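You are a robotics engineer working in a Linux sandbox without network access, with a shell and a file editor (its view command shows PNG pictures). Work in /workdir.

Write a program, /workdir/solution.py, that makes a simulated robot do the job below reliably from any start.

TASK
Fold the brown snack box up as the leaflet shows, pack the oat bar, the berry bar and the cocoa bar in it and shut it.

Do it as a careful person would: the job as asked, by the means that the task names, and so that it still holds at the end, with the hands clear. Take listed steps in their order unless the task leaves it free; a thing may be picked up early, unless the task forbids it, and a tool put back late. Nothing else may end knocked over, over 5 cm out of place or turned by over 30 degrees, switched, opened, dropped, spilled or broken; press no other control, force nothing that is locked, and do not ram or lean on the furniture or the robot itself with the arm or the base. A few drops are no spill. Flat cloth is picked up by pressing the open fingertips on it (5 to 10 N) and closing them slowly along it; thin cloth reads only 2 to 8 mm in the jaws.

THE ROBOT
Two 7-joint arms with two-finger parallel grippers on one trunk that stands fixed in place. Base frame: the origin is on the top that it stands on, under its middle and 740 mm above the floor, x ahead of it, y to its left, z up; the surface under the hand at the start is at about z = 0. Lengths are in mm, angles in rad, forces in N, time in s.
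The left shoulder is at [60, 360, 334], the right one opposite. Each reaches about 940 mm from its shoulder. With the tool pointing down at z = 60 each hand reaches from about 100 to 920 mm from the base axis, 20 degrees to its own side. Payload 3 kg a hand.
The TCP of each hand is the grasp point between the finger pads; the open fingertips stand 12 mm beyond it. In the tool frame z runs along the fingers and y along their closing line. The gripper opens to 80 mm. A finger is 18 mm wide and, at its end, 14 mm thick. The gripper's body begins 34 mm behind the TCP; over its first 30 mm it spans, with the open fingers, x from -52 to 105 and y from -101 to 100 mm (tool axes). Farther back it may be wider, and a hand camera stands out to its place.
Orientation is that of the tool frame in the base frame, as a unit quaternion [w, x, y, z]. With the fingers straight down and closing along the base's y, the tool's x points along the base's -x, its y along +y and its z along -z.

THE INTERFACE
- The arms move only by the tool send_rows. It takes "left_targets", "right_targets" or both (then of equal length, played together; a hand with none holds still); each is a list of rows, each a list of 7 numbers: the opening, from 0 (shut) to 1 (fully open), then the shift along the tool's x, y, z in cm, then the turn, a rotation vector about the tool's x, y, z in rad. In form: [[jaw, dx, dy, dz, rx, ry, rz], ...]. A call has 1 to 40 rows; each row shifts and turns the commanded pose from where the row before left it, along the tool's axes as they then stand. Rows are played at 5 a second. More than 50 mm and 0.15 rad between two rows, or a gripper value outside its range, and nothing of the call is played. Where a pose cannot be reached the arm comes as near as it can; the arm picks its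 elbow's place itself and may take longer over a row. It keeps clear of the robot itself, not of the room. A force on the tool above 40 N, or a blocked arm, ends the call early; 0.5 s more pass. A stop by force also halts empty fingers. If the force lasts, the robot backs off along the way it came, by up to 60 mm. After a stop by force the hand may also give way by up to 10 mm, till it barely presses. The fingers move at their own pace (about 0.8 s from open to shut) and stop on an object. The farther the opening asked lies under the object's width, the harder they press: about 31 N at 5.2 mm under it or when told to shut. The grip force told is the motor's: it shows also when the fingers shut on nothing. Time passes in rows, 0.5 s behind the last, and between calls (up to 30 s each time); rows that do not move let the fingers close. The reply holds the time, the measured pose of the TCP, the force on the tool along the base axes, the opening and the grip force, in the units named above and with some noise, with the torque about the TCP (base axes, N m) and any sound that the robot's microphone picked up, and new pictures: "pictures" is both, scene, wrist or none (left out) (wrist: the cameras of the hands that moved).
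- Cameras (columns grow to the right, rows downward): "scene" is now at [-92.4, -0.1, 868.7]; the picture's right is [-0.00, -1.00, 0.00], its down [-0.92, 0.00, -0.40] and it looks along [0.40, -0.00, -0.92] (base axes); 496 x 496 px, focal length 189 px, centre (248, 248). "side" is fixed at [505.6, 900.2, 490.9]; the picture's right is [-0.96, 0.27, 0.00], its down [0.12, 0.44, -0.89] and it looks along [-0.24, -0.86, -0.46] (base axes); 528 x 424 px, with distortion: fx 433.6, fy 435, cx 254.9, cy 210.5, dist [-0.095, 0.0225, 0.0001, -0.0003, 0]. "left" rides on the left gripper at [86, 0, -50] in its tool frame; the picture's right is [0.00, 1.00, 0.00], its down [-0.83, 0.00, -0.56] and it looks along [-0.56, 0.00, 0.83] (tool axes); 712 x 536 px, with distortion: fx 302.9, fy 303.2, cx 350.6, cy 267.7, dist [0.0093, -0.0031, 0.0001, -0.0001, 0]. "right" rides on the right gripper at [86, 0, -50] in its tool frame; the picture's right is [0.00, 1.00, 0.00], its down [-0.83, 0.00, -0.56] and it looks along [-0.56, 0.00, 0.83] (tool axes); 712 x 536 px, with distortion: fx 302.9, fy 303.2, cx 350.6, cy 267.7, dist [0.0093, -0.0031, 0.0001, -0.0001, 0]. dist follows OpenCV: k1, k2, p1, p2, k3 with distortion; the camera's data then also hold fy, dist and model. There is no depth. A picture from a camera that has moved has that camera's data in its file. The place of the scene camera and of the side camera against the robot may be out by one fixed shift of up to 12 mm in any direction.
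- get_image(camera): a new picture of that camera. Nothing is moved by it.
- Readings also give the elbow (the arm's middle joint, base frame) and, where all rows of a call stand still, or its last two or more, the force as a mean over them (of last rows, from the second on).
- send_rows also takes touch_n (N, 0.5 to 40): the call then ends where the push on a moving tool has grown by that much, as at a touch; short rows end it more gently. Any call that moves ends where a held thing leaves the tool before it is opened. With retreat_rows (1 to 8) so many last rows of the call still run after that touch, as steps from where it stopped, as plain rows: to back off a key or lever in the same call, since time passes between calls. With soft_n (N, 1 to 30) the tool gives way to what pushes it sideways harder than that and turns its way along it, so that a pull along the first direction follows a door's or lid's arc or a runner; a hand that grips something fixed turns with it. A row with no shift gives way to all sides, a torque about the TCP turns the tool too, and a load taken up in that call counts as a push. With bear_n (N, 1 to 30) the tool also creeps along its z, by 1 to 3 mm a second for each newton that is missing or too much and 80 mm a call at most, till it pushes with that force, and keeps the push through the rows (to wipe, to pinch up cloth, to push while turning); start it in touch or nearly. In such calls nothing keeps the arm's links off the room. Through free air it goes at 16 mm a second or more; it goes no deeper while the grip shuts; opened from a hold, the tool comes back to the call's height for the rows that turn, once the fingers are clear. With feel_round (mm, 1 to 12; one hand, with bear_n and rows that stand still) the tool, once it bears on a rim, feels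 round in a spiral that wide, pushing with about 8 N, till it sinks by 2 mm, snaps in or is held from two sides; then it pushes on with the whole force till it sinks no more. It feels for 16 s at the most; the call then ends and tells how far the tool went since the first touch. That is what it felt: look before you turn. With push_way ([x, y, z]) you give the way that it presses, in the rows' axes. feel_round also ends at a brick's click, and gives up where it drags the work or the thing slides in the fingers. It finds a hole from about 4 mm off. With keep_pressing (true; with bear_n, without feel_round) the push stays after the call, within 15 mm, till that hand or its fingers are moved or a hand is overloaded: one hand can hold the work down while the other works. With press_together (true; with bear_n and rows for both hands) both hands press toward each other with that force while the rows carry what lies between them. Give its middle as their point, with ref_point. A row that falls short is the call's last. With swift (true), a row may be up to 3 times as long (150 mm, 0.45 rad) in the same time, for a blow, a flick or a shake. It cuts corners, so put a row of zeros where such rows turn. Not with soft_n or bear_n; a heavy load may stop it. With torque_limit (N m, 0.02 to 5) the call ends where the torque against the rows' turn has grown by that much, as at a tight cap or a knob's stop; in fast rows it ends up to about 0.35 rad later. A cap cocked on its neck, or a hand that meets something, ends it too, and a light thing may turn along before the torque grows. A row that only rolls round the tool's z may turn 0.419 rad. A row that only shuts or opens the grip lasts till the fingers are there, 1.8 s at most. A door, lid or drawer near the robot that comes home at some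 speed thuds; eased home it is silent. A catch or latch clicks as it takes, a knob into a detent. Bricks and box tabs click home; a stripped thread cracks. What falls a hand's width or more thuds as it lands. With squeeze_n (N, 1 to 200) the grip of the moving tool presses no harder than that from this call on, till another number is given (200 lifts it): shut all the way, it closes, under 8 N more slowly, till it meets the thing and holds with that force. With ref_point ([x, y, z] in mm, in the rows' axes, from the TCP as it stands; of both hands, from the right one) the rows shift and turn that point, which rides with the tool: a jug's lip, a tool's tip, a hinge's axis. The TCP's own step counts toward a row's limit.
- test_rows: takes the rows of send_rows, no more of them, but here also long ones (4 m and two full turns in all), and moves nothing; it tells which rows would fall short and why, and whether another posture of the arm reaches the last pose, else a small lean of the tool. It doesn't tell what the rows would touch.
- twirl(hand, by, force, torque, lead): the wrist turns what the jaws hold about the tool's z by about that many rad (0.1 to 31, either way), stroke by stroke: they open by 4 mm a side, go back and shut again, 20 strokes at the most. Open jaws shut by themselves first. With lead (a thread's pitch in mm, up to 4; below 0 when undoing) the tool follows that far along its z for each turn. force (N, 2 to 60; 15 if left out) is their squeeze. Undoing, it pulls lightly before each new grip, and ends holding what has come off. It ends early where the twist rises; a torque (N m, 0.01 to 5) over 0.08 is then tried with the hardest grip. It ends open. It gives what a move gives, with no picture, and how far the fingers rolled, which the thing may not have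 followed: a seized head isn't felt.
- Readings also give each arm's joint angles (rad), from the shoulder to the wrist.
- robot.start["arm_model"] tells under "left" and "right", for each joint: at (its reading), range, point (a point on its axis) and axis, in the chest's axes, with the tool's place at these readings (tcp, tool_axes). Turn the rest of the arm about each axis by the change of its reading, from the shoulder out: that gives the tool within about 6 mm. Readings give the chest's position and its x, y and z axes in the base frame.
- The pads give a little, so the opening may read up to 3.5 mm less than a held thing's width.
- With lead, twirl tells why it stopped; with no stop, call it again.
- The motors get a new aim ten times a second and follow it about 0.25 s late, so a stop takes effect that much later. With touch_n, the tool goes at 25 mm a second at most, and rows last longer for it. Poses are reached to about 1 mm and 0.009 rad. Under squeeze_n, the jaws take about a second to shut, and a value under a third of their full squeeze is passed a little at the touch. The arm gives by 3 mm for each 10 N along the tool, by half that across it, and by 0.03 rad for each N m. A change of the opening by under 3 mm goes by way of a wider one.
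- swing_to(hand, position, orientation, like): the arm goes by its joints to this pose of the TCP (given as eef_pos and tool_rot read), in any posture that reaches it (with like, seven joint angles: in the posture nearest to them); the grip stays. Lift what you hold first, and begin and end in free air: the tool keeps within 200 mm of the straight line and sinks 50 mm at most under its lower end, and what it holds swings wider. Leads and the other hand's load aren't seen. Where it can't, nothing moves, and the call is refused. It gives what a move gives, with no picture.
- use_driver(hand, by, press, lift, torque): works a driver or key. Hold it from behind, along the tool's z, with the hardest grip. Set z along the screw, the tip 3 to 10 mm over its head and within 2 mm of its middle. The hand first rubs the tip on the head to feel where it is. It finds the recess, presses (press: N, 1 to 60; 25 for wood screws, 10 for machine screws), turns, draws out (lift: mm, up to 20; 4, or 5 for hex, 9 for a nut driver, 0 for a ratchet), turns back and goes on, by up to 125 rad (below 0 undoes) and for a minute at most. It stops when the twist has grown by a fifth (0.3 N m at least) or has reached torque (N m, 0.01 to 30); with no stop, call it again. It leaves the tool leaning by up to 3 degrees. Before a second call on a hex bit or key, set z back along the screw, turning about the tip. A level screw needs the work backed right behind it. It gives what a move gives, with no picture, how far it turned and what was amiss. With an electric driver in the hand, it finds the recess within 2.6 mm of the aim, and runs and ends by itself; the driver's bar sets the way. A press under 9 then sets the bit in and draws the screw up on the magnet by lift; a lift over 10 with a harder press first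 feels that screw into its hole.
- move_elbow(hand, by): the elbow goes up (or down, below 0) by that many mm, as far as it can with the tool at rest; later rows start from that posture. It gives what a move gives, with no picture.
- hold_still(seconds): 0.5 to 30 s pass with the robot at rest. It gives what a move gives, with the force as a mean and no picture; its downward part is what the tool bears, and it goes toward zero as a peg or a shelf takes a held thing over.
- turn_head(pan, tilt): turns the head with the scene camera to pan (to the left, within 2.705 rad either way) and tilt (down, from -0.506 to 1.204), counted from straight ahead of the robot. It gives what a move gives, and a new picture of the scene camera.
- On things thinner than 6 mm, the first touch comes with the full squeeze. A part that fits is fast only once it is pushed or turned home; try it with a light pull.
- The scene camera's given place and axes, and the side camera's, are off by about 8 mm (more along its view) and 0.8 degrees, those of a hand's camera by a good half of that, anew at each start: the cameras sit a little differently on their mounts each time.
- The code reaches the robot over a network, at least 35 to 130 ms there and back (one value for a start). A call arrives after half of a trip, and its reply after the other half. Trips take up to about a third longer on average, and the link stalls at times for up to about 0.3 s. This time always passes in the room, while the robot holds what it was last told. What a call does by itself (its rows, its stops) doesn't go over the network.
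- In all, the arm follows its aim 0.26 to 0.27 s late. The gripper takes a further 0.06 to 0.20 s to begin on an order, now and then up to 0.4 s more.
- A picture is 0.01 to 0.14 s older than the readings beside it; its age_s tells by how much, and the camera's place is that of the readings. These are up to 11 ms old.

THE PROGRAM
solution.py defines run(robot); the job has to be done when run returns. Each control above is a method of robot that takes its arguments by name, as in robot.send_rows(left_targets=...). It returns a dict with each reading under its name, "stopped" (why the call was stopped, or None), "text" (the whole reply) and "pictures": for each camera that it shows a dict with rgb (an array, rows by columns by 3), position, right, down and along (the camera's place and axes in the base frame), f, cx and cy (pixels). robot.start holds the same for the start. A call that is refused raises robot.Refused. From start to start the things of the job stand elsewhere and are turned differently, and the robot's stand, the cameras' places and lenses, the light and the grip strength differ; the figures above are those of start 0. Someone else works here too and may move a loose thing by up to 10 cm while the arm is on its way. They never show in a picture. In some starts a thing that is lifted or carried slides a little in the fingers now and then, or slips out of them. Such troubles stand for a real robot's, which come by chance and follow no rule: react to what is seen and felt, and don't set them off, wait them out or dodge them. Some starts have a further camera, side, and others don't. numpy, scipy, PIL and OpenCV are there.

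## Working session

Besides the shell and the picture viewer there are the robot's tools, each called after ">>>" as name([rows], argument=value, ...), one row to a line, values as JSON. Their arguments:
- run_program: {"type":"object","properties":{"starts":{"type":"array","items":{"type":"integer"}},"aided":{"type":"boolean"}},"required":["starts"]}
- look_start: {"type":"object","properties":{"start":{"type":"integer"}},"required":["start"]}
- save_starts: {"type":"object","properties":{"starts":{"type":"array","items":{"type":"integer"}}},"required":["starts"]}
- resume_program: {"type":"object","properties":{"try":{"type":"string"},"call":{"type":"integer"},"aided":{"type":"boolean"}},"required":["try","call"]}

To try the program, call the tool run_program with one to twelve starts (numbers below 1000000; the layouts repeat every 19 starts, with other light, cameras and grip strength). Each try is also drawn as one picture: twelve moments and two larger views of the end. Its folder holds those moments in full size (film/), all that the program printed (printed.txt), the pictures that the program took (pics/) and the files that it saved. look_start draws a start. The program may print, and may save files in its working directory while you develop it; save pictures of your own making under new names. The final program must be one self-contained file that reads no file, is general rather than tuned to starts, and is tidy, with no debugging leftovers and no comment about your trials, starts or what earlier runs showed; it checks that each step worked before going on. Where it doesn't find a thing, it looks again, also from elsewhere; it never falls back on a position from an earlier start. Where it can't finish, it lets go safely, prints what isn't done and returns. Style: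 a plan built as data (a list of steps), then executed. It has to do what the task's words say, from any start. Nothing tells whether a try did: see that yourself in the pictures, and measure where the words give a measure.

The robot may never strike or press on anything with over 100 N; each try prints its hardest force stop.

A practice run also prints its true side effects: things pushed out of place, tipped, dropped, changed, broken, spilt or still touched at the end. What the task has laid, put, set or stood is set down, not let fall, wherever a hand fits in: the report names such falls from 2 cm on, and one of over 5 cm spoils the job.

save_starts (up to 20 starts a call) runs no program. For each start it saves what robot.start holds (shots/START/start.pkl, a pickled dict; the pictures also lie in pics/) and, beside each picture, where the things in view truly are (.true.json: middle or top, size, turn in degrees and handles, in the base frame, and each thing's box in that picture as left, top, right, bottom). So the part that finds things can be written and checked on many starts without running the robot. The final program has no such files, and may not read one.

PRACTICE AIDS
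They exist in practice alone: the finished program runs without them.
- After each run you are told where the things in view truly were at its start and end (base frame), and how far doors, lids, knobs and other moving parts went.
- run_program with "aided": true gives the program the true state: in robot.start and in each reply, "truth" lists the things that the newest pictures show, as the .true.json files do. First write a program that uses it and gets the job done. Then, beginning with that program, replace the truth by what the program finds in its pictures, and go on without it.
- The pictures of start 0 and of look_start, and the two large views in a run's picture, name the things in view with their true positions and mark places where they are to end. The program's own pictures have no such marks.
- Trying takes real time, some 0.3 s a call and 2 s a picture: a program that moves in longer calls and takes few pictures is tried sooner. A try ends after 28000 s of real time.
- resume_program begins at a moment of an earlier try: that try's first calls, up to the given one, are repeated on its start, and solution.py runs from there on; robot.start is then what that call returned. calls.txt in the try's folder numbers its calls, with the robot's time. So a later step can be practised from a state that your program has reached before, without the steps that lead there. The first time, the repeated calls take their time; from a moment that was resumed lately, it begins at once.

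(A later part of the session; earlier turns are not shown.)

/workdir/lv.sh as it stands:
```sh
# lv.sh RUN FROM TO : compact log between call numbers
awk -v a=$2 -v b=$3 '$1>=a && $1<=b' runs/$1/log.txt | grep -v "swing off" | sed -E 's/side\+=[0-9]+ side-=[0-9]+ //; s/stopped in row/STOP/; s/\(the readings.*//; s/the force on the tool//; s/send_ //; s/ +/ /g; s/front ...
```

```bash
cd /workdir && grep -n "STEP 1[23]" runs/105_start67/log.txt runs/105_start70/log.txt runs/105_start69/log.txt | cut -c1-100; sh lv.sh 105_start70 325 375 190 | grep -v swing
```

```text
runs/105_start67/log.txt:365: 375  708.8 == STEP 12 raise_front real 1108 cpu 177
runs/105_start67/log.txt:446: 454  842.8 == STEP 13 roll_over real 1273 cpu 198
runs/105_start70/log.txt:274: 266  522.2 == STEP 12 raise_front real 767 cpu 111
runs/105_start70/log.txt:314: 305  582.0 == STEP 13 roll_over real 845 cpu 122
runs/105_start69/log.txt:277: 268  529.1 == STEP 12 raise_front real 800 cpu 113
runs/105_start69/log.txt:318: 308  593.5 == STEP 13 roll_over real 880 cpu 124
 325 623.0 l [25.1 87.8 23.6] F [-0.9 -1.4 0.9] w 32.6 squeeze_n=200 | hold [0.8 0.6 1. ] dq 0.000
 326 624.0 l [24.4 89.3 85.3] F [-0.4 0.4 0.2] w 32.5 | hold [-0.1 -0.5 1.1] dq 0.000
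 327 624.8 r [ 21.5 -123.7 31.4] F [ 0.9 -0.1 0.2] w 79.8
 328 625.8 r [ 20.5 -121.4 85.3] F [-0.1 0.2 -0.4] w 79.8
 330 630.6 l [24.1 88.9 85.8] F [-0.1 0.2 -0.3] w 79.7
 333 632.4 fit_box [68, 69] (284.2,-55.9,0.5) fe+=86 fe-=86 be+=86 be-=85 front=44 top=55 inner=43 err [-0.3 -5.5] 0.2 front-6 [230. 229.] 24.5s
 333 632.4 begin 25 l[25,0]
 334 640.3 l [-57.9 72.5 249.7] F [-0.1 0.6 0.2] w 40.1
 335 642.3 begin 25 r[20,-118,90,-20]
 338 645.2 fit_box [70, 71] (284.2,-52.8,0.2) fe+=86 fe-=86 be+=86 be-=85 front=49 top=18 inner=63 err [-0.3 -2.5] -0.0 top-37 inner+23 [156. 149.] 13.5s
 339 652.5 r [ 19.7 -121.5 23.4] F [-0.5 0.1 0.4] w 79.8
 340 654.6 r [ 20.1 -121.1 17.4] F [-0.9 -0.8 7.5] w 79.7 bear_n=7
 341 655.4 r [ 20.2 -121.1 17.3] F [-1.6 -0.5 14.4] w 79.7
 342 656.2 r [ 20.2 -121.1 17.2] F [-3.9 0.4 19.3] w 79.7
 343 657.0 r [ 20.2 -121.1 17.2] F [-2.4 0.5 17. ] w 79.7
 344 658.2 l [ 24.6 148.7 84.9] F [ 0.9 0.5 -1.2] w 40.1 | hold [-3.1 0.9 18.8] dq 0.002
 345 661.7 l [25.5 86.5 64.9] F [1. 1.3 1. ] w 39.9 | hold [-2.3 1.1 17.4] dq 0.002
 346 662.7 l [26.1 95.1 65.1] F [-0. -0.4 -0.4] w 58.0 | hold [-2.1 -0.4 18.9] dq 0.000
 347 664.7 l [26.5 83.6 59. ] F [-2.8 10.6 23.6] w 44.5 | hold [-2.6 0.2 18. ] dq 0.000
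 348 665.8 l [27.5 81.7 60.2] F [1. 3.1 4. ] w 35.5 | hold [ 0.4 -1.1 1.2] dq 0.003 STOP 3 (left hand): passed its limit at 40 N 
 348 665.8 !! TROUBLE the left hand was stopped: STOP 3 (left hand): passed its limit at 40 N 
 349 667.2 l [27.2 82.5 83.3] F [-0.2 0.4 0.1] w 31.9 | hold [-0.1 -0.5 2.3] dq 0.002
 350 668.0 r [ 19.7 -120.9 30.5] F [-0.6 -0.3 -0.3] w 79.8
 351 669.0 r [ 19.9 -121.4 85.4] F [0. 0.9 0.4] w 79.8
 353 673.7 l [27.4 82.4 83.5] F [-1. -0.4 -0.3] w 79.2
 356 675.5 fit_box [72, 73] (285.1,-63.1,0.6) fe+=86 fe-=86 be+=86 be-=85 front=48 top=50 inner=16 err [-0.1 -1.1] -0.1 top-6 inner+9 [234. 234.] 16.3s
 356 675.5 begin 28 l[25,0]
 357 683.2 l [-58.7 83.5 249.5] F [-0.4 1. 0.5] w 39.7
 358 685.1 begin 23 r[20,-118,90,-20]
 361 688.0 fit_box [74, 75] (285.0,-63.4,0.3) fe+=85 fe-=86 be+=86 be-=84 front=50 top=17 inner=56 err [-0.2 -1.4] -0.2 top-39 inner+49 [167. 165.] 19.4s
 362 695.6 r [ 20.7 -123.2 22.2] F [ 0.9 -0.5 0.6] w 79.8
 363 697.8 r [ 20.5 -123.5 17.4] F [-0.1 -1.4 7.4] w 79.4 bear_n=7
 364 698.5 r [ 20.5 -123.5 17.3] F [-1.7 1.4 14.9] w 79.4
 365 699.3 r [ 20.5 -123.5 17.2] F [-2.7 0.8 17.9] w 79.4
 366 700.1 r [ 20.5 -123.5 17.2] F [-3.2 0.8 17.9] w 79.4
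 367 701.2 l [ 25.2 152.8 88.5] F [-0.2 0.2 0.2] w 39.7 | hold [-2.8 -0.6 19.2] dq 0.002
 368 704.6 l [24.7 85.8 66.4] F [-0.5 -1.2 3.9] w 39.7 | hold [-3. 0.8 18.8] dq 0.002
 369 705.6 l [25.4 94.9 65.9] F [-0.3 -0.3 3.1] w 57.9 | hold [-2.5 1.3 18.4] dq 0.000
 370 707.6 l [25.8 81.6 60. ] F [-4.1 3.7 27.1] w 29.4 | hold [-1.8 0.7 18.5] dq 0.002
 371 708.6 l [26.1 77.4 62.5] F [-1.4 2.2 9.9] w 32.5 | hold [ 0.3 -0.1 1.8] dq 0.004 STOP 3 (left hand): passed its limit at 48 N 
 371 708.6 !! TROUBLE the left hand was stopped: STOP 3 (left hand): passed its limit at 48 N 
 372 709.9 l [25. 78.6 84. ] F [ 0.5 -0.8 0.5] w 31.9 | hold [-0.7 0. -0.3] dq 0.002
 373 710.7 r [ 20.3 -123.9 32. ] F [-0.1 0.5 -1. ] w 79.9
 374 711.7 r [ 20.2 -125. 84.4] F [ 0.3 -0.2 -0.1] w 79.9
```

```bash
cd /workdir && sh lv.sh 105_start70 298 325 190 | grep -v swing; echo; sh lv.sh 105_start69 306 330 190 | grep -v swing
```

```text
 298 573.9 l [ 13.1 143.9 126.9] F [0.1 0.5 0.7] w 0.1 | hold [-3.8 -4.9 25.7] dq 0.000
 299 574.6 r [ 0.1 -57.7 19.8] F [1. 0.5 0.5] w 79.8
 300 575.6 r [ -1.5 -57.1 83.2] F [-0.5 0.2 -0.1] w 79.8
 302 580.1 l [ 13.1 143.6 126.6] F [-0. -0.9 0.2] w 80.2
 305 582.0 fit_box [64, 65] (283.5,-59.2,0.5) fe+=88 fe-=86 be+=85 be-=85 front=39 top=34 inner=12 err [-0.7 0.2] 0.3 top-13 inner+11 [188. 188.] 15.2s
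 305 582.0 == STEP 13 roll_over real 845 cpu 122
 305 582.0 begin 26 l[25,0]
 306 589.0 l [ 0.1 35.8 249.6] F [-0.3 0.2 -0.9] w 40.2
 307 592.5 begin 23 r[20,-118,90,-20]
 310 595.5 fit_box [66, 67] (283.9,-59.6,0.2) fe+=86 fe-=86 be+=85 be-=85 front=38 top=34 inner=15 err [-0.4 -0.4] 0.0 top-14 inner+14 [178. 177.] 8.5s
 311 601.7 r [ 20.9 -123. 24.3] F [-0.1 -0.5 0. ] w 79.8
 312 603.9 r [ 20.3 -122.7 17.4] F [-1.4 0.1 8. ] w 79.8 bear_n=7
 313 604.7 r [ 20.3 -122.7 17.3] F [-2.5 0.5 14.3] w 79.8
 314 605.5 r [ 20.3 -122.7 17.2] F [-2.8 0.5 18.6] w 79.8
 315 606.2 r [ 20.3 -122.7 17.2] F [-2.6 1.3 18.3] w 79.8
 316 607.0 l [ 23.6 180.7 86. ] F [-0.7 0.1 0.1] w 40.2 | hold [-1.9 0.3 17. ] dq 0.001
 317 611.0 l [26.1 87.3 65.2] F [-0.2 0.6 3.1] w 40.1 | hold [-2. -0.2 18.1] dq 0.001
 318 612.0 l [25.4 96. 65.9] F [1.1 0.6 1.5] w 57.9 | hold [-2.7 0.3 17.8] dq 0.000
 319 614.0 l [25.1 82.1 49.9] F [ 3.1 -0.4 5.3] w 29.0 | hold [-3.3 0.6 18.2] dq 0.000
 320 616.3 l [24.9 77.6 24. ] F [ 0.9 -0.3 4. ] w 32.3 | hold [-2.2 0.4 17.7] dq 0.000
 321 617.5 l [25.1 81.5 24.5] F [-0.6 -1.2 2.5] w 39.4 | hold [-0.9 0.2 3. ] dq 0.003 STOP 3 (left hand): the held thing left the tool; the commanded pose is now the measured one
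 322 619.3 l [25. 84. 24.2] F [-0.1 -0.1 4.2] w 22.9 | hold [-0.6 0.1 1. ] dq 0.002
 323 620.4 l [25.4 86.5 24.5] F [ 0.8 -2.6 2.6] w 20.9 | hold [0.8 1.4 1.9] dq 0.000
 324 622.0 l [25.5 86.7 24.5] F [-0.9 -2.6 3.3] w 20.4 squeeze_n=24 | hold [-0.2 1.1 1.8] dq 0.000
 325 623.0 l [25.1 87.8 23.6] F [-0.9 -1.4 0.9] w 32.6 squeeze_n=200 | hold [0.8 0.6 1. ] dq 0.000

 308 593.5 fit_box [61, 62] (283.6,-59.6,-0.0) fe+=85 fe-=85 be+=86 be-=85 front=41 top=37 inner=8 err [-0.2 -0.2] 0.1 top-6 inner+7 [186. 185.] 11.8s
 308 593.5 == STEP 13 roll_over real 880 cpu 124
 308 593.5 begin 27 l[25,180]
 309 600.7 l [ 1.4 35.3 249.3] F [ 0.5 0.2 -0.2] w 39.8
 310 603.1 begin 21 r[20,-118,90,-20]
 313 606.1 fit_box [63, 64] (283.7,-58.9,-0.1) fe+=85 fe-=83 be+=87 be-=86 front=43 top=26 inner=18 err [-0.1 0.4] 0.1 top-16 inner+17 [166. 165.] 27.1s
 314 613.8 r [ 20.3 -122.6 23.8] F [ 0.6 -0.3 -0.4] w 79.7
 315 616.0 r [ 19.9 -123. 17.3] F [-1. -0. 7.4] w 79.6 bear_n=7
 316 616.8 r [ 19.9 -123. 17.2] F [-1.4 0.9 14.8] w 79.6
 317 617.6 r [ 19.9 -123. 17.1] F [-2.4 1.8 18.7] w 79.6
 318 618.4 r [ 19.9 -123. 17.1] F [-2. 1.4 17.4] w 79.6
 319 619.2 l [ 24.6 177.7 87.3] F [ 0.1 -0.4 0.3] w 39.8 | hold [-3.3 1.3 19.4] dq 0.000
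 320 623.2 l [24.5 85.7 64.1] F [1.9 0.2 4.5] w 39.8 | hold [-2.3 0.8 18.6] dq 0.002
 321 624.2 l [24.4 95. 64.2] F [1.1 0.8 2.2] w 57.8 | hold [-3.1 1.5 18. ] dq 0.000
 322 626.3 l [24.2 81.6 51.5] F [-0.2 -0.3 6.2] w 27.7 | hold [-2.5 1.1 17.7] dq 0.000
 323 627.9 l [24. 77.8 23.2] F [0.6 1.2 4.1] w 31.3 | hold [-1.6 1.5 17.9] dq 0.002
 324 629.6 l [23.8 80.8 22.5] F [ 0.5 -2.9 -0.3] w 25.5 | hold [-2.1 0.8 17.8] dq 0.002
 325 630.9 l [23.9 82.6 23.3] F [-0.6 -5.6 3. ] w 21.0 | hold [-3.1 0.3 18.3] dq 0.002
 326 632.3 l [23.9 86.8 24.4] F [ 0.1 -4.6 4.5] w 12.3 | hold [-2.1 1. 18.1] dq 0.002
 327 634.1 l [24.2 88.5 24.4] F [-0.6 -1.5 4.5] w 9.1 squeeze_n=24 | hold [-1.2 0.3 17.6] dq 0.002
 328 634.9 l [24.2 88.5 24.2] F [-0.4 -2.4 4.8] w 9.4 squeeze_n=6 | hold [-1.7 2.2 18. ] dq 0.001
 329 638.3 l [24.4 88.5 16.2] F [-2.3 3.3 24.5] w 9.5 bear_n=24 | hold [-1.1 2.2 18.2] dq 0.001 heard: click, click
 330 640.3 l [24.2 88.8 16.4] F [ 0.2 -0.8 1. ] w 15.9 squeeze_n=6 | hold [-1.7 1.3 18.1] dq 0.000
```

```bash
cd /workdir && sh lv.sh 105_start67 375 480 170 | grep -v swing | cut -c1-170
```

```text
 375 708.8 fit_box [97, 98] (258.2,-39.5,-0.1) fe+=86 fe-=88 be+=84 be-=85 err [-0. 0.6] -0.0 [225. 225.] 3.4s
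 375 708.8 == STEP 12 raise_front real 1108 cpu 177
 375 708.8 begin 35 l[-89,-50,90,45,1]
 376 714.1 l [ -22.8 -102.4 249.2] F [0.2 0.5 0.1] w 40.0
 378 716.3 fit_box [99] (258.7,-40.1,0.1) fe+=86 fe-=88 be+=85 be-=85 err [0.5 0.1] 0.0 [78. 77.] 0.6s
 379 717.8 l [-89.8 -52.3 46. ] F [-0.4 0.3 -0.4] w 40.0
 380 719.0 l [-89.9 -52.5 46.4] F [0.3 0.2 2.7] w 2.4
 381 720.3 l [-62.5 -68.2 46.2] F [-0.5 0.6 2.7] w 2.2
 382 721.6 l [-88. -48.2 45.3] F [ 0.1 0.3 -0.1] w 40.6
 383 722.4 l [-88.3 -47.6 84.5] F [ 1. -0.7 -0.1] w 40.6
 384 722.4 fit_box [100] (285.6,-58.7,-0.4) fe+=86 fe-=88 be+=86 be-=86 err [ 2.9 -2.7] -0.3 [82. 82.] 0.8s
 384 722.4 begin 23 l[-12,0]
 385 724.7 l [-88.8 -49.3 84.7] F [-0.3 0.8 0.3] w 0.0
 386 726.7 begin 22 r[0,-58,-90,0] jo22 bo10
 389 729.1 fit_box [101, 102] (283.3,-56.7,-0.3) fe+=86 fe-=86 be+=85 be-=85 err [ 0.6 -0.7] -0.2 [196. 195.] 0.9s
 390 731.8 r [ -1. -59.2 18.7] F [ 0.5 -0.1 -0.1] w 79.5
 391 734.0 r [ -1.2 -59.1 15.1] F [-1.5 -1. 7.2] w 79.4 bear_n=7
 392 734.8 r [ -1.2 -59.1 15. ] F [-1.9 -0.2 16.3] w 79.4
 393 735.7 r [ -1.2 -59.1 14.9] F [-3.1 -1.6 23.4] w 79.4
 394 736.5 r [ -1.2 -59.1 14.9] F [-1.1 -4.8 27.3] w 79.4
 395 737.8 l [ 11.1 203.2 19.1] F [-0.3 -0.6 -0.1] w 0.0 | hold [-1.8 -4.9 28.1] dq 0.000
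 396 739.8 l [ 11. 203.1 13.4] F [1. 0.7 3.8] w 0.0 bear_n=3 | hold [-1.4 -5.3 27.6] dq 0.000
 397 742.0 l [ 10.8 199.6 13.6] F [ 1.8 12. 4. ] w 0.0 bear_n=12 | hold [-1.5 -4.7 27.3] dq 0.002
 398 743.9 l [ 10.4 192.4 48.2] F [0.4 4.7 0.5] w 0.0 bear_n=12 | hold [-2. -5.4 28.8] dq 0.000
 399 744.7 l [ 14.3 206.3 53.3] F [1. 0.5 0.2] w 0.0 | hold [-2.1 -5.1 28.1] dq 0.002
 400 745.8 l [ 11. 204.8 17.3] F [-0.6 0.1 -0.8] w 0.0 | hold [-2.2 -4.8 28.4] dq 0.002
 401 747.9 l [ 10.7 205.1 13.4] F [-0.3 -0.2 2.1] w 0.0 bear_n=3 | hold [-1.8 -4.4 26.8] dq 0.002
 402 750.1 l [ 10.9 199.5 13.5] F [ 1.2 13.2 5.4] w 0.0 bear_n=12 | hold [-1.8 -5.5 27.2] dq 0.002
 403 752.2 l [ 10. 181.7 67.4] F [-0.3 4.7 0.9] w 0.0 bear_n=12 | hold [-1. -5.3 28.1] dq 0.002
 404 755.0 l [ 13. 103.1 100.2] F [ 0.5 -0.4 -0.3] w 0.0 | hold [-0.6 -4.5 27.6] dq 0.002
 405 757.7 l [13.6 65.6 68.5] F [0.2 0.5 0. ] w 0.0 | hold [-1.9 -3.7 27. ] dq 0.000
 407 763.0 l [ 12. 146. 127.] F [ 0.2 -0.5 1. ] w 0.0 | hold [-2.2 -2.9 27. ] dq 0.000
 408 763.8 r [ -1.5 -59.9 19.8] F [ 0.2 -0.6 0.7] w 79.5
 409 764.9 r [ -1.8 -60.1 86.9] F [-1. -0.1 -0.4] w 79.5
 411 769.4 l [ 12.2 145.9 126.9] F [-0.4 -0. 0.9] w 79.7
 414 771.4 fit_box [103, 104] (283.4,-56.3,-0.3) fe+=86 fe-=86 be+=85 be-=85 front=6 top=6 inner=2 err [ 0. -0.7] -0.0 top-8 [205. 205.] 17.8s
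 414 771.4 begin 21 l[-12,0] jo21
 415 779.1 l [ -0. 35.8 249.1] F [ 0.3 -0.5 0.2] w 0.0
 416 781.3 begin 22 r[0,-58,-90,0] jo22 bo10
 419 783.8 fit_box [105, 106] (283.3,-55.6,-0.4) fe+=85 fe-=85 be+=85 be-=85 front=7 top=7 inner=2 err [-0.1 -0.1] -0.1 top-7 [197. 194.] 2.5s
 420 786.4 r [ 2.5 -54.1 21.1] F [ 0.6 -0.1 0.3] w 79.5
 421 788.7 r [ 1.9 -53.8 15.2] F [-0.2 -1.4 8. ] w 79.5 bear_n=7
 422 789.5 r [ 1.9 -53.8 15.1] F [-1.2 -4.4 17.9] w 79.5
 423 790.6 r [ 1.9 -53.7 15. ] F [-6. -5.6 25.7] w 79.5
 424 791.4 r [ 2. -53.7 15.1] F [-5.2 -2.1 21.9] w 79.5
 425 792.7 l [ 12.5 205.3 17.3] F [ 0.2 -0.6 0.8] w 0.0 | hold [-6.9 -1.6 22.4] dq 0.002
 426 794.7 l [ 12.4 205.3 13.5] F [-0.6 0.5 3.9] w 0.0 bear_n=3 | hold [-5.6 -1.7 21.8] dq 0.000
 427 797.0 l [ 11.5 197.4 13.4] F [ 1.5 10.2 5.6] w 0.0 bear_n=12 | hold [-5.6 -2. 22.4] dq 0.000
 428 798.8 l [ 12. 183.5 48.9] F [0.5 1.9 0.6] w 0.0 bear_n=12 | hold [-3.9 -2.1 21.8] dq 0.001
 429 799.6 l [ 14.2 207.2 53. ] F [-0.4 0.1 0.7] w 0.0 | hold [-3.6 -3.2 20.4] dq 0.002
 430 800.7 l [ 12.2 205.3 17.5] F [0.3 0.9 0.7] w 0.0 | hold [-3.8 -1.4 22.3] dq 0.003
 431 802.7 l [ 11.9 205.5 13.4] F [-0.2 1.5 3.2] w 0.0 bear_n=3 | hold [-3.8 -2.6 21.4] dq 0.000
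 432 805.0 l [ 11.2 197. 13.5] F [2.2 8.6 4.8] w 0.0 bear_n=12 | hold [-3.8 -1.7 21.4] dq 0.000
 433 806.8 l [ 11.7 183.1 49. ] F [-0.6 2.1 -0.2] w 0.0 bear_n=12 | hold [-4. -2.7 21. ] dq 0.002
 434 807.6 l [ 12.8 207.7 54. ] F [ 0.3 0.3 -0.5] w 0.0 | hold [-4.7 -2. 21.4] dq 0.000
 435 808.7 l [ 13.8 202.5 16.4] F [ 0.2 -0.8 0.4] w 0.0 | hold [-3.6 -0. 22. ] dq 0.000
 436 810.7 l [ 13.9 202.3 13.7] F [0.3 0.2 2.6] w 0.0 bear_n=3 | hold [-2.6 -2.2 22.4] dq 0.000
 437 813.0 l [ 13.8 198.8 13.6] F [ 0.1 11. 9. ] w 0.0 bear_n=12 | hold [-3. -1.3 20.7] dq 0.002
 438 815.0 l [ 13.2 168.8 67. ] F [0.8 1.7 0.2] w 0.0 bear_n=12 | hold [-3.8 -1.2 21.8] dq 0.000
 439 816.0 l [ 14.2 208.6 71.9] F [-0.2 -0.2 1.1] w 0.0 | hold [-1.8 -1.7 21. ] dq 0.002
 440 817.3 l [ 12.8 205.9 18.6] F [ 0.6 -0.2 0.6] w 0.0 | hold [-2.9 -2.9 21.7] dq 0.000
 441 819.3 l [ 13. 206.4 13.5] F [-0.1 -0.9 2.3] w 0.0 bear_n=3 | hold [-2.7 -1.8 21.3] dq 0.000
 442 821.5 l [ 12.1 198. 13.4] F [1.9 8.7 4.6] w 0.0 bear_n=12 | hold [-3.5 -2.3 20.9] dq 0.000
 443 823.6 l [ 12. 167.4 67.5] F [-0.5 2.4 -0.7] w 0.0 bear_n=12 | hold [-1.5 -2.1 21.2] dq 0.000
 444 826.2 l [ 13.1 103.5 98.1] F [-1.9 0.8 2. ] w 0.0 | hold [-2.1 -1.7 20.8] dq 0.002
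 445 828.9 l [13. 66. 71.] F [3.1 0.4 4.9] w 0.0 | hold [-1.7 -1.9 21.1] dq 0.000
 447 834.1 l [ 10.2 145.3 129.1] F [-0.3 -0.3 0.9] w 0.0 | hold [-1.5 -2. 20.6] dq 0.000
 448 835.0 r [ 2.7 -55.9 21. ] F [ 0.1 -0.2 0.2] w 79.5
 449 836.1 r [ 1.2 -54.7 85. ] F [ 0.7 -0.8 0.8] w 79.5
 451 840.9 l [ 10.3 145.2 128.8] F [-0.1 -0.3 0.2] w 79.3
 454 842.8 fit_box [107, 108] (283.6,-55.5,-0.1) fe+=86 fe-=85 be+=85 be-=85 front=31 top=51 inner=16 err [-0.6 0.3] -0.1 front-15 top+17 inner+8 [217. 216.] 12.5s
 454 842.8 == STEP 13 roll_over real 1273 cpu 198
 454 842.8 begin 25 l[25,0]
 455 851.2 l [ 0.1 35.9 249.1] F [1. 0.2 1.3] w 39.6
 456 854.8 begin 23 r[20,-118,90,-20]
 459 857.8 fit_box [109, 110] (283.5,-55.8,-0.3) fe+=86 fe-=84 be+=86 be-=85 front=48 top=23 inner=17 err [-0.7 -0.3] -0.2 top-11 inner+9 [165. 160.] 21.3s
 460 865.4 r [ 18.8 -123. 23.1] F [ 0.2 -0.1 -0.5] w 79.5
 461 867.6 r [ 18.8 -122.7 17.5] F [ 0.1 -0.1 5.3] w 79.5 bear_n=7
 462 868.5 r [ 18.8 -122.8 17.3] F [-1.7 3.2 14.2] w 79.5
 463 869.3 r [ 18.8 -122.8 17.2] F [-2.8 2.6 19. ] w 79.5
 464 870.1 r [ 18.8 -122.8 17.2] F [-3. 2.4 18.1] w 79.5
 465 871.0 l [ 22. 172.7 91.6] F [-0.3 -0.3 0.3] w 39.6 | hold [-3.3 2.4 21.6] dq 0.000
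 466 874.8 l [28.9 87.3 64.2] F [ 1.7 -1. 6.2] w 39.5 | hold [-4. 2.9 22.8] dq 0.000
 467 875.9 l [26.2 95. 66.2] F [ 2.7 -0.8 2.7] w 57.8 | hold [-3.5 2.6 21.2] dq 0.000
 468 878.0 l [25.6 83. 53.8] F [0.9 0.3 6.7] w 28.0 | hold [-3.2 3.1 21.7] dq 0.000
 469 879.6 l [25.6 78.6 25.2] F [ 0.6 -2. 3.8] w 32.2 | hold [-4.1 3.5 22. ] dq 0.000
 470 880.9 l [25.1 81.7 24.7] F [-0.3 -1. 0.1] w 25.5 | hold [0.9 0. 0.9] dq 0.005 STOP 3 (left hand): the held thing left the tool; the commanded pose is now the measure
 471 882.6 l [25.4 84.1 25.5] F [ 0.4 -0.3 4. ] w 21.2 | hold [0.3 1.3 1.7] dq 0.002
 472 883.9 l [26. 86.5 25.5] F [-0.8 -2.1 7.1] w 18.5 | hold [-0.5 0.6 2.1] dq 0.001
 473 885.5 l [26. 86.8 25.5] F [-0.8 -2.5 8.3] w 17.9 squeeze_n=24 | hold [-0.5 0.6 2.4] dq 0.000
 474 887.6 l [26.2 87.1 26.4] F [ 0.4 -1.1 1.5] w 32.0 squeeze_n=200 | hold [ 0.5 -0.2 2.2] dq 0.002
 475 888.6 l [24. 87.7 80.4] F [-0.3 1.3 0.6] w 32.0 | hold [ 0.3 -0.9 3.6] dq 0.000
 476 889.5 r [ 18.9 -123.1 30.7] F [-0.6 0.9 -0.5] w 79.5
 477 890.5 r [ 17.4 -121.5 83.9] F [-0. 0.3 -0.9] w 79.5
 479 895.0 l [23.9 87.9 85.4] F [-0.1 0.4 0. ] w 31.7
 480 896.2 l [24. 87.9 85.3] F [ 0. -0.3 -0.1] w 80.0
```

```bash
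cd /workdir; wc -l core.py arms.py ways.py eyes.py job.py dbg.py; cat core.py
```

```text
   374 core.py
   242 arms.py
   320 ways.py
   418 eyes.py
   687 job.py
   126 dbg.py
  2167 total
import math
from collections import namedtuple
from itertools import product

import cv2
import numpy as np
from scipy.spatial.transform import Rotation

X, Y, Z = np.eye(3)
OTHER = {'left': 'right', 'right': 'left'}


class Trouble(Exception):
    """A step cannot be carried out."""


# ---------------------------------------------------------------- geometry

def vec(*parts):
    return np.array(parts, float)


def norm(v):
    return np.linalg.norm(v, axis=-1)


def sin(deg):
    return math.sin(math.radians(deg))


def cos(deg):
    return math.cos(math.radians(deg))


def wrap(deg, period=360):
    return (deg + period / 2) % period - period / 2


def rot(axis, deg):
    x, y, z = axis
    K = np.array([[0, -z, y], [z, 0, -x], [-y, x, 0]])
    return np.eye(3) + sin(deg) * K + (1 - cos(deg)) * K @ K


def rotvec(R):
    return Rotation.from_matrix(R).as_rotvec()


def heading(deg):
    return vec(cos(deg), sin(deg), 0)


def down(azimuth, lean=0, roll=0):
    """Fingers down, the camera toward azimuth; lean > 0 tips the wrist to the camera's side."""
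    return rot(Z, azimuth) @ rot(Y, lean) @ rot(X, roll) @ np.diag([1., -1, -1])


def between(a, b, step, turn=0.14):
    """Evenly spaced poses after a, up to and including b."""
    rv = rotvec(a[1].T @ b[1])
    n = max(1, math.ceil(max(norm(b[0] - a[0]) / step, norm(rv) / turn)))
    return [(a[0] + (b[0] - a[0]) * k / n, a[1] @ Rotation.from_rotvec(rv * k / n).as_matrix())
            for k in range(1, n + 1)]


# ---------------------------------------------------------------- the arms

DH = [(0, 334, 0), (0, 0, -90), (0, 316, 90), (82.5, 0, 90), (-82.5, 384, -90), (0, 0, 90), (88, 0, 90)]
SIGN = {'right': vec(1, 1, 1, -1, 1, -1, 1), 'left': vec(-1, 1, -1, -1, -1, -1, -1)}
ZERO = vec(0, 0, 0, 0, 0, math.pi, 0)
LIMITS = np.array([[-2.862, 2.862], [-1.728, 1.728], [-2.862, 2.862], [0.105, 3.037],
                   [-2.862, 2.862], [-0.576, 3.124], [-3.648, 2.077]])
BASE = {'left': vec(60, 360, 0), 'right': vec(60, -360, 0)}
TOOL = np.array([[-1, 0, 0, 0], [0, -1, 0, 0], [0, 0, 1, 207], [0, 0, 0, 1.]])
HAND, FINGER = 8, 9
# Spheres that cover an arm: link, centre in the link's frame, radius.
SPHERES = np.array(
    [(0, 0, 0, 20, 75), (0, 0, 0, 80, 65), (0, 0, 0, 140, 58), (0, -70, 30, 25, 55), (0, -70, -30, 25, 55),
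     (1, 0, -75, 0, 56), (1, 0, -30, 0, 60), (1, 0, -25, -70, 58), (1, 0, 0, -130, 60),
     (2, 0, 0, 30, 58), (2, 0, 0, 75, 56), (2, 0, -70, 25, 58), (2, 0, -130, 0, 58), (2, 0, -180, 0, 56),
     (3, 0, 0, -100, 58), (3, 25, 15, -55, 56), (3, 82, 58, 0, 54), (3, 82, 25, 0, 55),
     (4, 0, 0, 25, 55), (4, 0, 0, 58, 54), (4, -55, 50, 15, 56), (4, -82, 100, 0, 57),
     (5, 0, 35, 0, 50), (5, 0, 82, 0, 49), (5, 0, 0, -230, 56), (5, 0, 35, -180, 52), (5, 0, 72, -135, 34),
     (5, 0, 85, -95, 32), (5, 0, 88, -55, 38),
     (6, 0, 0, 5, 50), (6, 45, 0, 0, 50), (6, 88, 38, 0, 45), (6, 88, -10, 0, 46),
     (7, 0, 0, 70, 46), (7, 0, 55, 85, 28), (7, 0, -55, 85, 28)]
    + [(HAND, 0, y, z, r) for y in range(-80, 81, 20) for z, r in ((-55, 23), (-85, 28))]
    + [(HAND, -35, 0, -54, 21), (HAND, -35, 0, -70, 21), (HAND, 45, 0, -88, 14), (HAND, 66, 0, -78, 12),
       (HAND, 88, 0, -66, 23)]
    + [(FINGER, 0, s * y, z, r) for s in (1, -1) for y, z, r in ((8, 3, 10), (10, -18, 13))], float)
LINK, RADIUS = SPHERES[:, 0].astype(int), SPHERES[:, 4]
MAST = np.array([(0, 0, 15, 48), (0, 0, 55, 40), (50, 10, 90, 18), (50, -10, 90, 18)]
                + [(x, 0, 90, 28) for x in (20, -20, -60, -100)]
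                + [(-6 - 0.195 * (z - 100), 0, z, 21) for z in range(110, 860, 20)], float)


def frames(hand, Q):
    """Frames of the base, the seven links and the tool for each row of joint angles."""
    angles = SIGN[hand] * Q + ZERO
    c, s = np.cos(angles), np.sin(angles)
    F = np.zeros((len(Q), 9, 4, 4))
    F[:, 0] = np.eye(4)
    F[:, 0, :3, 3] = BASE[hand]
    for j, (a, d, twist) in enumerate(DH):
        ca, sa = round(cos(twist)), round(sin(twist))
        T = np.zeros((len(Q), 4, 4))
        T[:, 0, 0], T[:, 0, 1] = c[:, j], -s[:, j]
        T[:, 1, 0], T[:, 1, 1] = s[:, j] * ca, c[:, j] * ca
        T[:, 2, 0], T[:, 2, 1] = s[:, j] * sa, c[:, j] * sa
        T[:, :, 2:] = [[0, a], [-sa, -sa * d], [ca, ca * d], [0, 1]]
        F[:, j + 1] = F[:, j] @ T
    F[:, 8] = F[:, 7] @ TOOL
    return F


def tool_pose(hand, q):
    T = frames(hand, q[None])[0, 8]
    return T[:3, 3], T[:3, :3]


def solve(hand, P, R, Q, pull=0):
    """Joint angles near Q for the poses P, R, and which of them were reached."""
    rest, Q = Q, Q.copy()
    todo = np.arange(len(Q))
    for k in range(pull + 14):
        F = frames(hand, Q[todo])
        miss = np.c_[(P[todo] - F[:, 8, :3, 3]) / 300, rotvec(R[todo] @ F[:, 8, :3, :3].transpose(0, 2, 1))]
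        if k >= pull:
            off = np.abs(miss).max(1) > 1e-3
            todo, F, miss = todo[off], F[off], miss[off]
            if not len(todo):
                break
        axes = F[:, 1:8, :3, 2] * SIGN[hand][:, None]
        Jt = np.concatenate([np.cross(axes, (F[:, 8:, :3, 3] - F[:, 1:8, :3, 3]) / 300), axes], 2)
        J = Jt.transpose(0, 2, 1)
        drift = (0.7 * (k < pull) * (rest[todo] - Q[todo]))[..., None]
        step = (drift + Jt @ np.linalg.solve(J @ Jt + 1e-5 * np.eye(6), miss[..., None] - J @ drift))[..., 0]
        Q[todo] += step * np.minimum(1, 0.5 / (np.abs(step).max(1, keepdims=True) + 1e-9))
    reached = np.ones(len(Q), bool)
    reached[todo] = False
    return Q, reached


def usual_posture(hand, P, R, swivel):
    wrist, sign = P - R[:, :, 2] * 207 - BASE[hand], SIGN[hand][0]
    bearing = np.arctan2(wrist[:, 1], wrist[:, 0])
    roll = math.pi - sign * (np.arctan2(-R[:, 0, 1], R[:, 1, 1]) + math.pi - bearing)
    one = np.ones(len(P))
    return np.c_[sign * bearing - 1.2 * swivel, 0.1 - 0.3 * np.abs(swivel) * one, 1.2 * swivel * one, 2.5 * one,
                 0.6 * swivel * one, 0.6 * one, (roll + 3.927) % (2 * math.pi) - 3.927]


def joint_room(Q):
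    return np.minimum(Q - LIMITS[:, 0], LIMITS[:, 1] - Q).min(-1)


def spheres(hand, Q, jaw):
    centres = SPHERES[:, 1:4].copy()
    if hand == 'left':
        centres[np.isin(LINK, (1, 3, 5)), 1] *= -1
        centres[np.isin(LINK, (2, 4, 6)), 2] *= -1
    centres[LINK == FINGER, 1] += np.sign(centres[LINK == FINGER, 1]) * 40 * jaw
    F = frames(hand, Q)[:, np.minimum(LINK, HAND)]
    return (F[..., :3, :3] @ centres[..., None])[..., 0] + F[..., :3, 3]


def distances(A, B):
    squares = (A * A).sum(-1)[..., None] + (B * B).sum(-1)[..., None, :] - 2 * A @ np.swapaxes(B, -1, -2)
    return np.sqrt(np.maximum(squares, 0))


def arms_apart(A, B):
    """Gap between two arms' spheres; hands are known better than links and may come closer."""
    sure = 15 * np.outer(LINK >= HAND, LINK >= HAND)
    return (distances(A, B) - (RADIUS[:, None] + RADIUS - sure)).min((-1, -2))


# ---------------------------------------------------------------- the box

def both_sides(name, parent, hinge, outward, outline):
    return {name + tag: (parent.replace('*', tag), (s * hinge[0], hinge[1]), (s * outward[0], outward[1]),
                         [(s * u, v) for u, v in outline][::s]) for tag, s in (('+', 1), ('-', -1))}


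def symmetric(half):
    return half + [(-u, v) for u, v in half[::-1]]


# Panels of the flat blank in the box's frame (u across, v toward the front wall):
# parent, a point on the crease, direction away from the parent, outline.
PANELS = {
    'floor': (None, (0, -91.5), (0, 1), symmetric([(86.3, -91.5), (86.3, 91.5)])),
    **both_sides('side', 'floor', (86.3, 0), (1, 0), [(86.3, -89), (135.3, -89), (135.3, 89), (86.3, 89)]),
    **both_sides('front ear', 'side*', (112, 88), (0, 1),
                 [(90.5, 89), (133, 89), (133, 129.5), (123, 149.5), (90.5, 149.5)]),
    **both_sides('back ear', 'side*', (112, -88), (0, -1),
                 [(91.5, -89), (91.5, -143.5), (123, -143.5), (133, -123.5), (133, -89)]),
    'front': ('floor', (0, 91.5), (0, 1), symmetric([(88.5, 91.5), (88.5, 138.5)])),
    'top': ('front', (0, 138.5), (0, 1), symmetric([(86, 138.5), (86, 145.6)])),
    'inner': ('top', (0, 145.6), (0, 1), symmetric([(84.5, 145.6), (82, 192.5)])),
    'back': ('floor', (0, -91.5), (0, -1), symmetric([(88.5, -139), (88.5, -91.5)])),
    'lid': ('back', (0, -139), (0, -1), symmetric([(84, -312), (84, -139)])),
    'flap': ('lid', (0, -312), (0, -1), symmetric([(67, -353), (78, -312)])),
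    **both_sides('wing', 'lid', (82, -225), (1, 0),
                 [(84, -306), (123, -291), (123, -187), (106, -159), (92, -147), (84, -145)])}
CARD, WALL = 3.0, 50.5
BAR, BATTERY = vec(120, 36, 19), vec(140, 68, 26)
SIZES = {'oat': BAR, 'berry': BAR, 'cocoa': BAR, 'battery': BATTERY}


class Box:
    """Where the box lies, how far each crease is folded and how far the tray is tipped back (degrees)."""

    def __init__(self, xy=(0, 0), yaw=0, angles=None):
        self.xy, self.yaw = vec(*xy[:2]), yaw
        self.angles = {**dict.fromkeys(PANELS, 0.0), **(angles or {})}

    def moved(self, xy, yaw):
        return Box(xy, yaw, self.angles)

    def folded(self, angles):
        return Box(self.xy, self.yaw, {**self.angles, **angles})

    @property
    def R(self):
        return rot(Z, self.yaw)

    def at(self, *p):
        return np.r_[self.xy, 0] + self.R @ vec(*p)

    def local(self, p):
        return (p - np.r_[self.xy, 0]) @ self.R

    def pose(self, p, R):
        return self.at(*p), self.R @ R

    def placements(self):
        """For each panel the turn and shift that take its flat outline to where it is."""
        placed = {}
        for name, (parent, hinge, outward, _) in PANELS.items():
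            R0, t0 = placed[parent] if parent else (self.R, np.r_[self.xy, 0])
            R, pivot = rot((outward[1], -outward[0], 0), self.angles[name]), vec(*hinge, CARD / 2)
            placed[name] = (R0 @ R, t0 + R0 @ (pivot - R @ pivot))
        return placed

    def outline(self, names=PANELS):
        return np.vstack([np.c_[PANELS[name][3], np.zeros(len(PANELS[name][3]))] @ R.T + t
                          for name, (R, t) in self.placements().items() if name in names])

    def hull(self, names):
        """One upright block round these panels, from the table up."""
        points = self.local(self.outline(names))
        low, high = points.min(0) * (1, 1, 0), points.max(0)
        return self.R, self.at(*(low + high) / 2), (high - low) / 2

    def blocks(self):
        blocks = []
        for name, (R, t) in self.placements().items():
            outline = np.array(PANELS[name][3])
            low, high = outline.min(0), outline.max(0)
            blocks.append((R, t + R @ vec(*(low + high) / 2, CARD / 2), vec(*(high - low) / 2, CARD / 2)))
        return blocks


# ---------------------------------------------------------------- planning

def block_gap(P, radii, blocks):
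    gap = np.full(P.shape[:-2], 999.0)
    for R, centre, half in blocks:
        d = np.abs((P - centre) @ R) - half
        gap = np.minimum(gap, (norm(np.maximum(d, 0)) + np.minimum(d.max(-1), 0) - radii).min(-1))
    return gap


def easel_gap(P, radii, xy, yaw):
    L = (P - np.r_[xy, 0]) @ rot(Z, yaw)
    faces = np.maximum(-0.879 * (L[..., 0] + 96.5) + 0.477 * L[..., 2], 0.986 * (L[..., 0] - 96.5) + 0.166 * L[..., 2])
    section, end = np.maximum(faces, L[..., 2] - 265), np.abs(L[..., 1]) - 210
    outside = np.hypot(np.maximum(section, 0), np.maximum(end, 0))
    return (outside + np.minimum(np.maximum(section, end), 0) - radii).min(-1)


# One hand's way through some poses, as wished and as the arm would take it.
Way = namedtuple('Way', 'hand jaw poses cost detail', defaults=(0, None))
Track = namedtuple('Track', 'way Q spheres room cost')


class Room:
    """What the arms have to keep clear of."""

    def __init__(self):
        self.box, self.easel, self.things, self.carrier = Box(), None, {}, None
        self.wall, self.ahead = -555, 610
        self.failed = []        # postures from or to which the robot found no way

    def gaps(self, hand, Q, jaw, fingers=True):
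        P = spheres(hand, Q, jaw)
        moving, outer = LINK >= 2, (LINK >= 5) & (fingers | (LINK < FINGER))
        M, O = P[:, moving], P[:, outer]
        gaps = {
            'joints': joint_room(Q) * 200,
            'mast': (distances(M, MAST[:, :3]) - RADIUS[moving, None] - MAST[:, 3]).min((1, 2)),
            'itself': (distances(O, P[:, LINK <= 1]) - RADIUS[outer, None] - RADIUS[LINK <= 1]).min((1, 2)),
            'other base': (norm(O - BASE[OTHER[hand]] - np.minimum(O[..., 2:], 100) * Z) - RADIUS[outer]).min(1) - 105,
            'wall': (M[..., 1] - RADIUS[moving]).min(1) - self.wall,
            'ahead': (np.maximum(self.ahead - O[..., 0] + 0.3 * O[..., 2], O[..., 2] - 280) - RADIUS[outer]).min(1),
            'table': (O[..., 2] - RADIUS[outer]).min(1) + 10,
            'box': block_gap(O, RADIUS[outer], self.box.blocks()) + 10,
            'things': block_gap(O, RADIUS[outer], self.things.values()) + 10,
            'fingers': block_gap(P[:, LINK == FINGER], RADIUS[LINK == FINGER], self.things.values()) + 4}
        if self.easel:
            gaps['easel'] = easel_gap(M, RADIUS[moving], *self.easel)
        if hand == self.carrier:
            tool = frames(hand, Q)[:, None, 8, :3]
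            bar = tool[..., 3] - 10 * Z + vec(-44, 0, 44)[:, None] * np.cross(tool[..., 1], Z)
            gaps['bar to easel'], gaps['bar to box'] = easel_gap(bar, 28, *self.easel), block_gap(bar, 22, self.box.blocks())
        return P, gaps

    def tracks(self, ways, ignore=(), swivels=(0, 0.35, -0.35, 0.7, -0.7)):
        """All postures that take the ways, best first; from its third pose on a way may move the box."""
        found = []
        for hand, jaw, count in sorted({(w.hand, w.jaw, len(w.poses)) for w in ways}):
            group = [w for w in ways if (w.hand, w.jaw, len(w.poses)) == (hand, jaw, count)]
            index, swivel = np.repeat(np.arange(len(group)), len(swivels)), np.tile(swivels, len(group))
            P, R = (np.array([[pose[i] for pose in w.poses] for w in group]) for i in (0, 1))
            Q = usual_posture(hand, P[index, 0], R[index, 0], swivel)
            room, history = np.full(len(Q), 999.0), []
            for k in range(count):
                if not len(Q):
                    break
                Q, reached = solve(hand, P[index, k], R[index, k], Q, pull=0 if k else 8)
                S, gaps = self.gaps(hand, Q, jaw, fingers=False)
                wrist = P[index, k] - 207 * R[index, k, :, 2] - BASE[hand]
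                gaps['cramped'] = np.maximum(norm(wrist[:, :2]) - 245, wrist[:, 2] - 470)
                room = np.min([room] + [gap for name, gap in gaps.items()
                                        if name not in ignore and (name != 'box' or k < 2)], 0)
                keep = reached & (room > 0)
                history = [(q[keep], s[keep]) for q, s in history + [(Q, S)]]
                Q, room, index, swivel = Q[keep], room[keep], index[keep], swivel[keep]
            found += [Track(group[index[i]], np.array([q[i] for q, _ in history]), np.array([s[i] for _, s in history]),
                            room[i], group[index[i]].cost + 4 * abs(swivel[i])) for i in range(len(Q))]
        for hand, q in self.failed:
            found = [t._replace(cost=t.cost + 60 * (t.way.hand == hand and np.abs(t.Q[0] - q).max() < 0.2)) for t in found]
        return sorted(found, key=lambda t: -merit(t.room, t.cost))


AMPLE = 35


def merit(room, cost):
    return np.minimum(room, AMPLE) - cost


def best_pair(workers, holders, extra=lambda worker, holder: 0):
    """The tracks for two hands that leave the most room, and that room."""
    best = (-999, None, None, -999)
    for worker in workers:
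        side, y = np.sign(BASE[worker.way.hand][1]), worker.way.poses[0][0][1]
        mates = [(t, worker.cost + t.cost + extra(worker.way.detail, t.way.detail) + max(0, side * (t.way.poses[0][0][1] - y) - 60) / 4)
                 for t in holders if t.way.hand != worker.way.hand]
        mates = [(t, cost) for t, cost in mates if merit(min(worker.room, t.room), cost) > best[0]]
        if not mates:
            continue
        cost, room = vec(*(c for _, c in mates)), vec(*(min(t.room, worker.room) for t, _ in mates))
        alive = np.arange(len(mates))
        for k, held in [(k, -1) for k in range(len(worker.spheres))[::-1]] + [(0, 0)]:
            if len(alive):
                others = np.array([mates[i][0].spheres[held] for i in alive])
                room[alive] = np.minimum(room[alive], arms_apart(worker.spheres[k], others))
                alive = alive[merit(room[alive], cost[alive]) > best[0]]
        if len(alive):
            i = alive[np.argmax(merit(room[alive], cost[alive]))]
            best = (merit(room[i], cost[i]), worker, mates[i][0], room[i])
    return best[1:]
```

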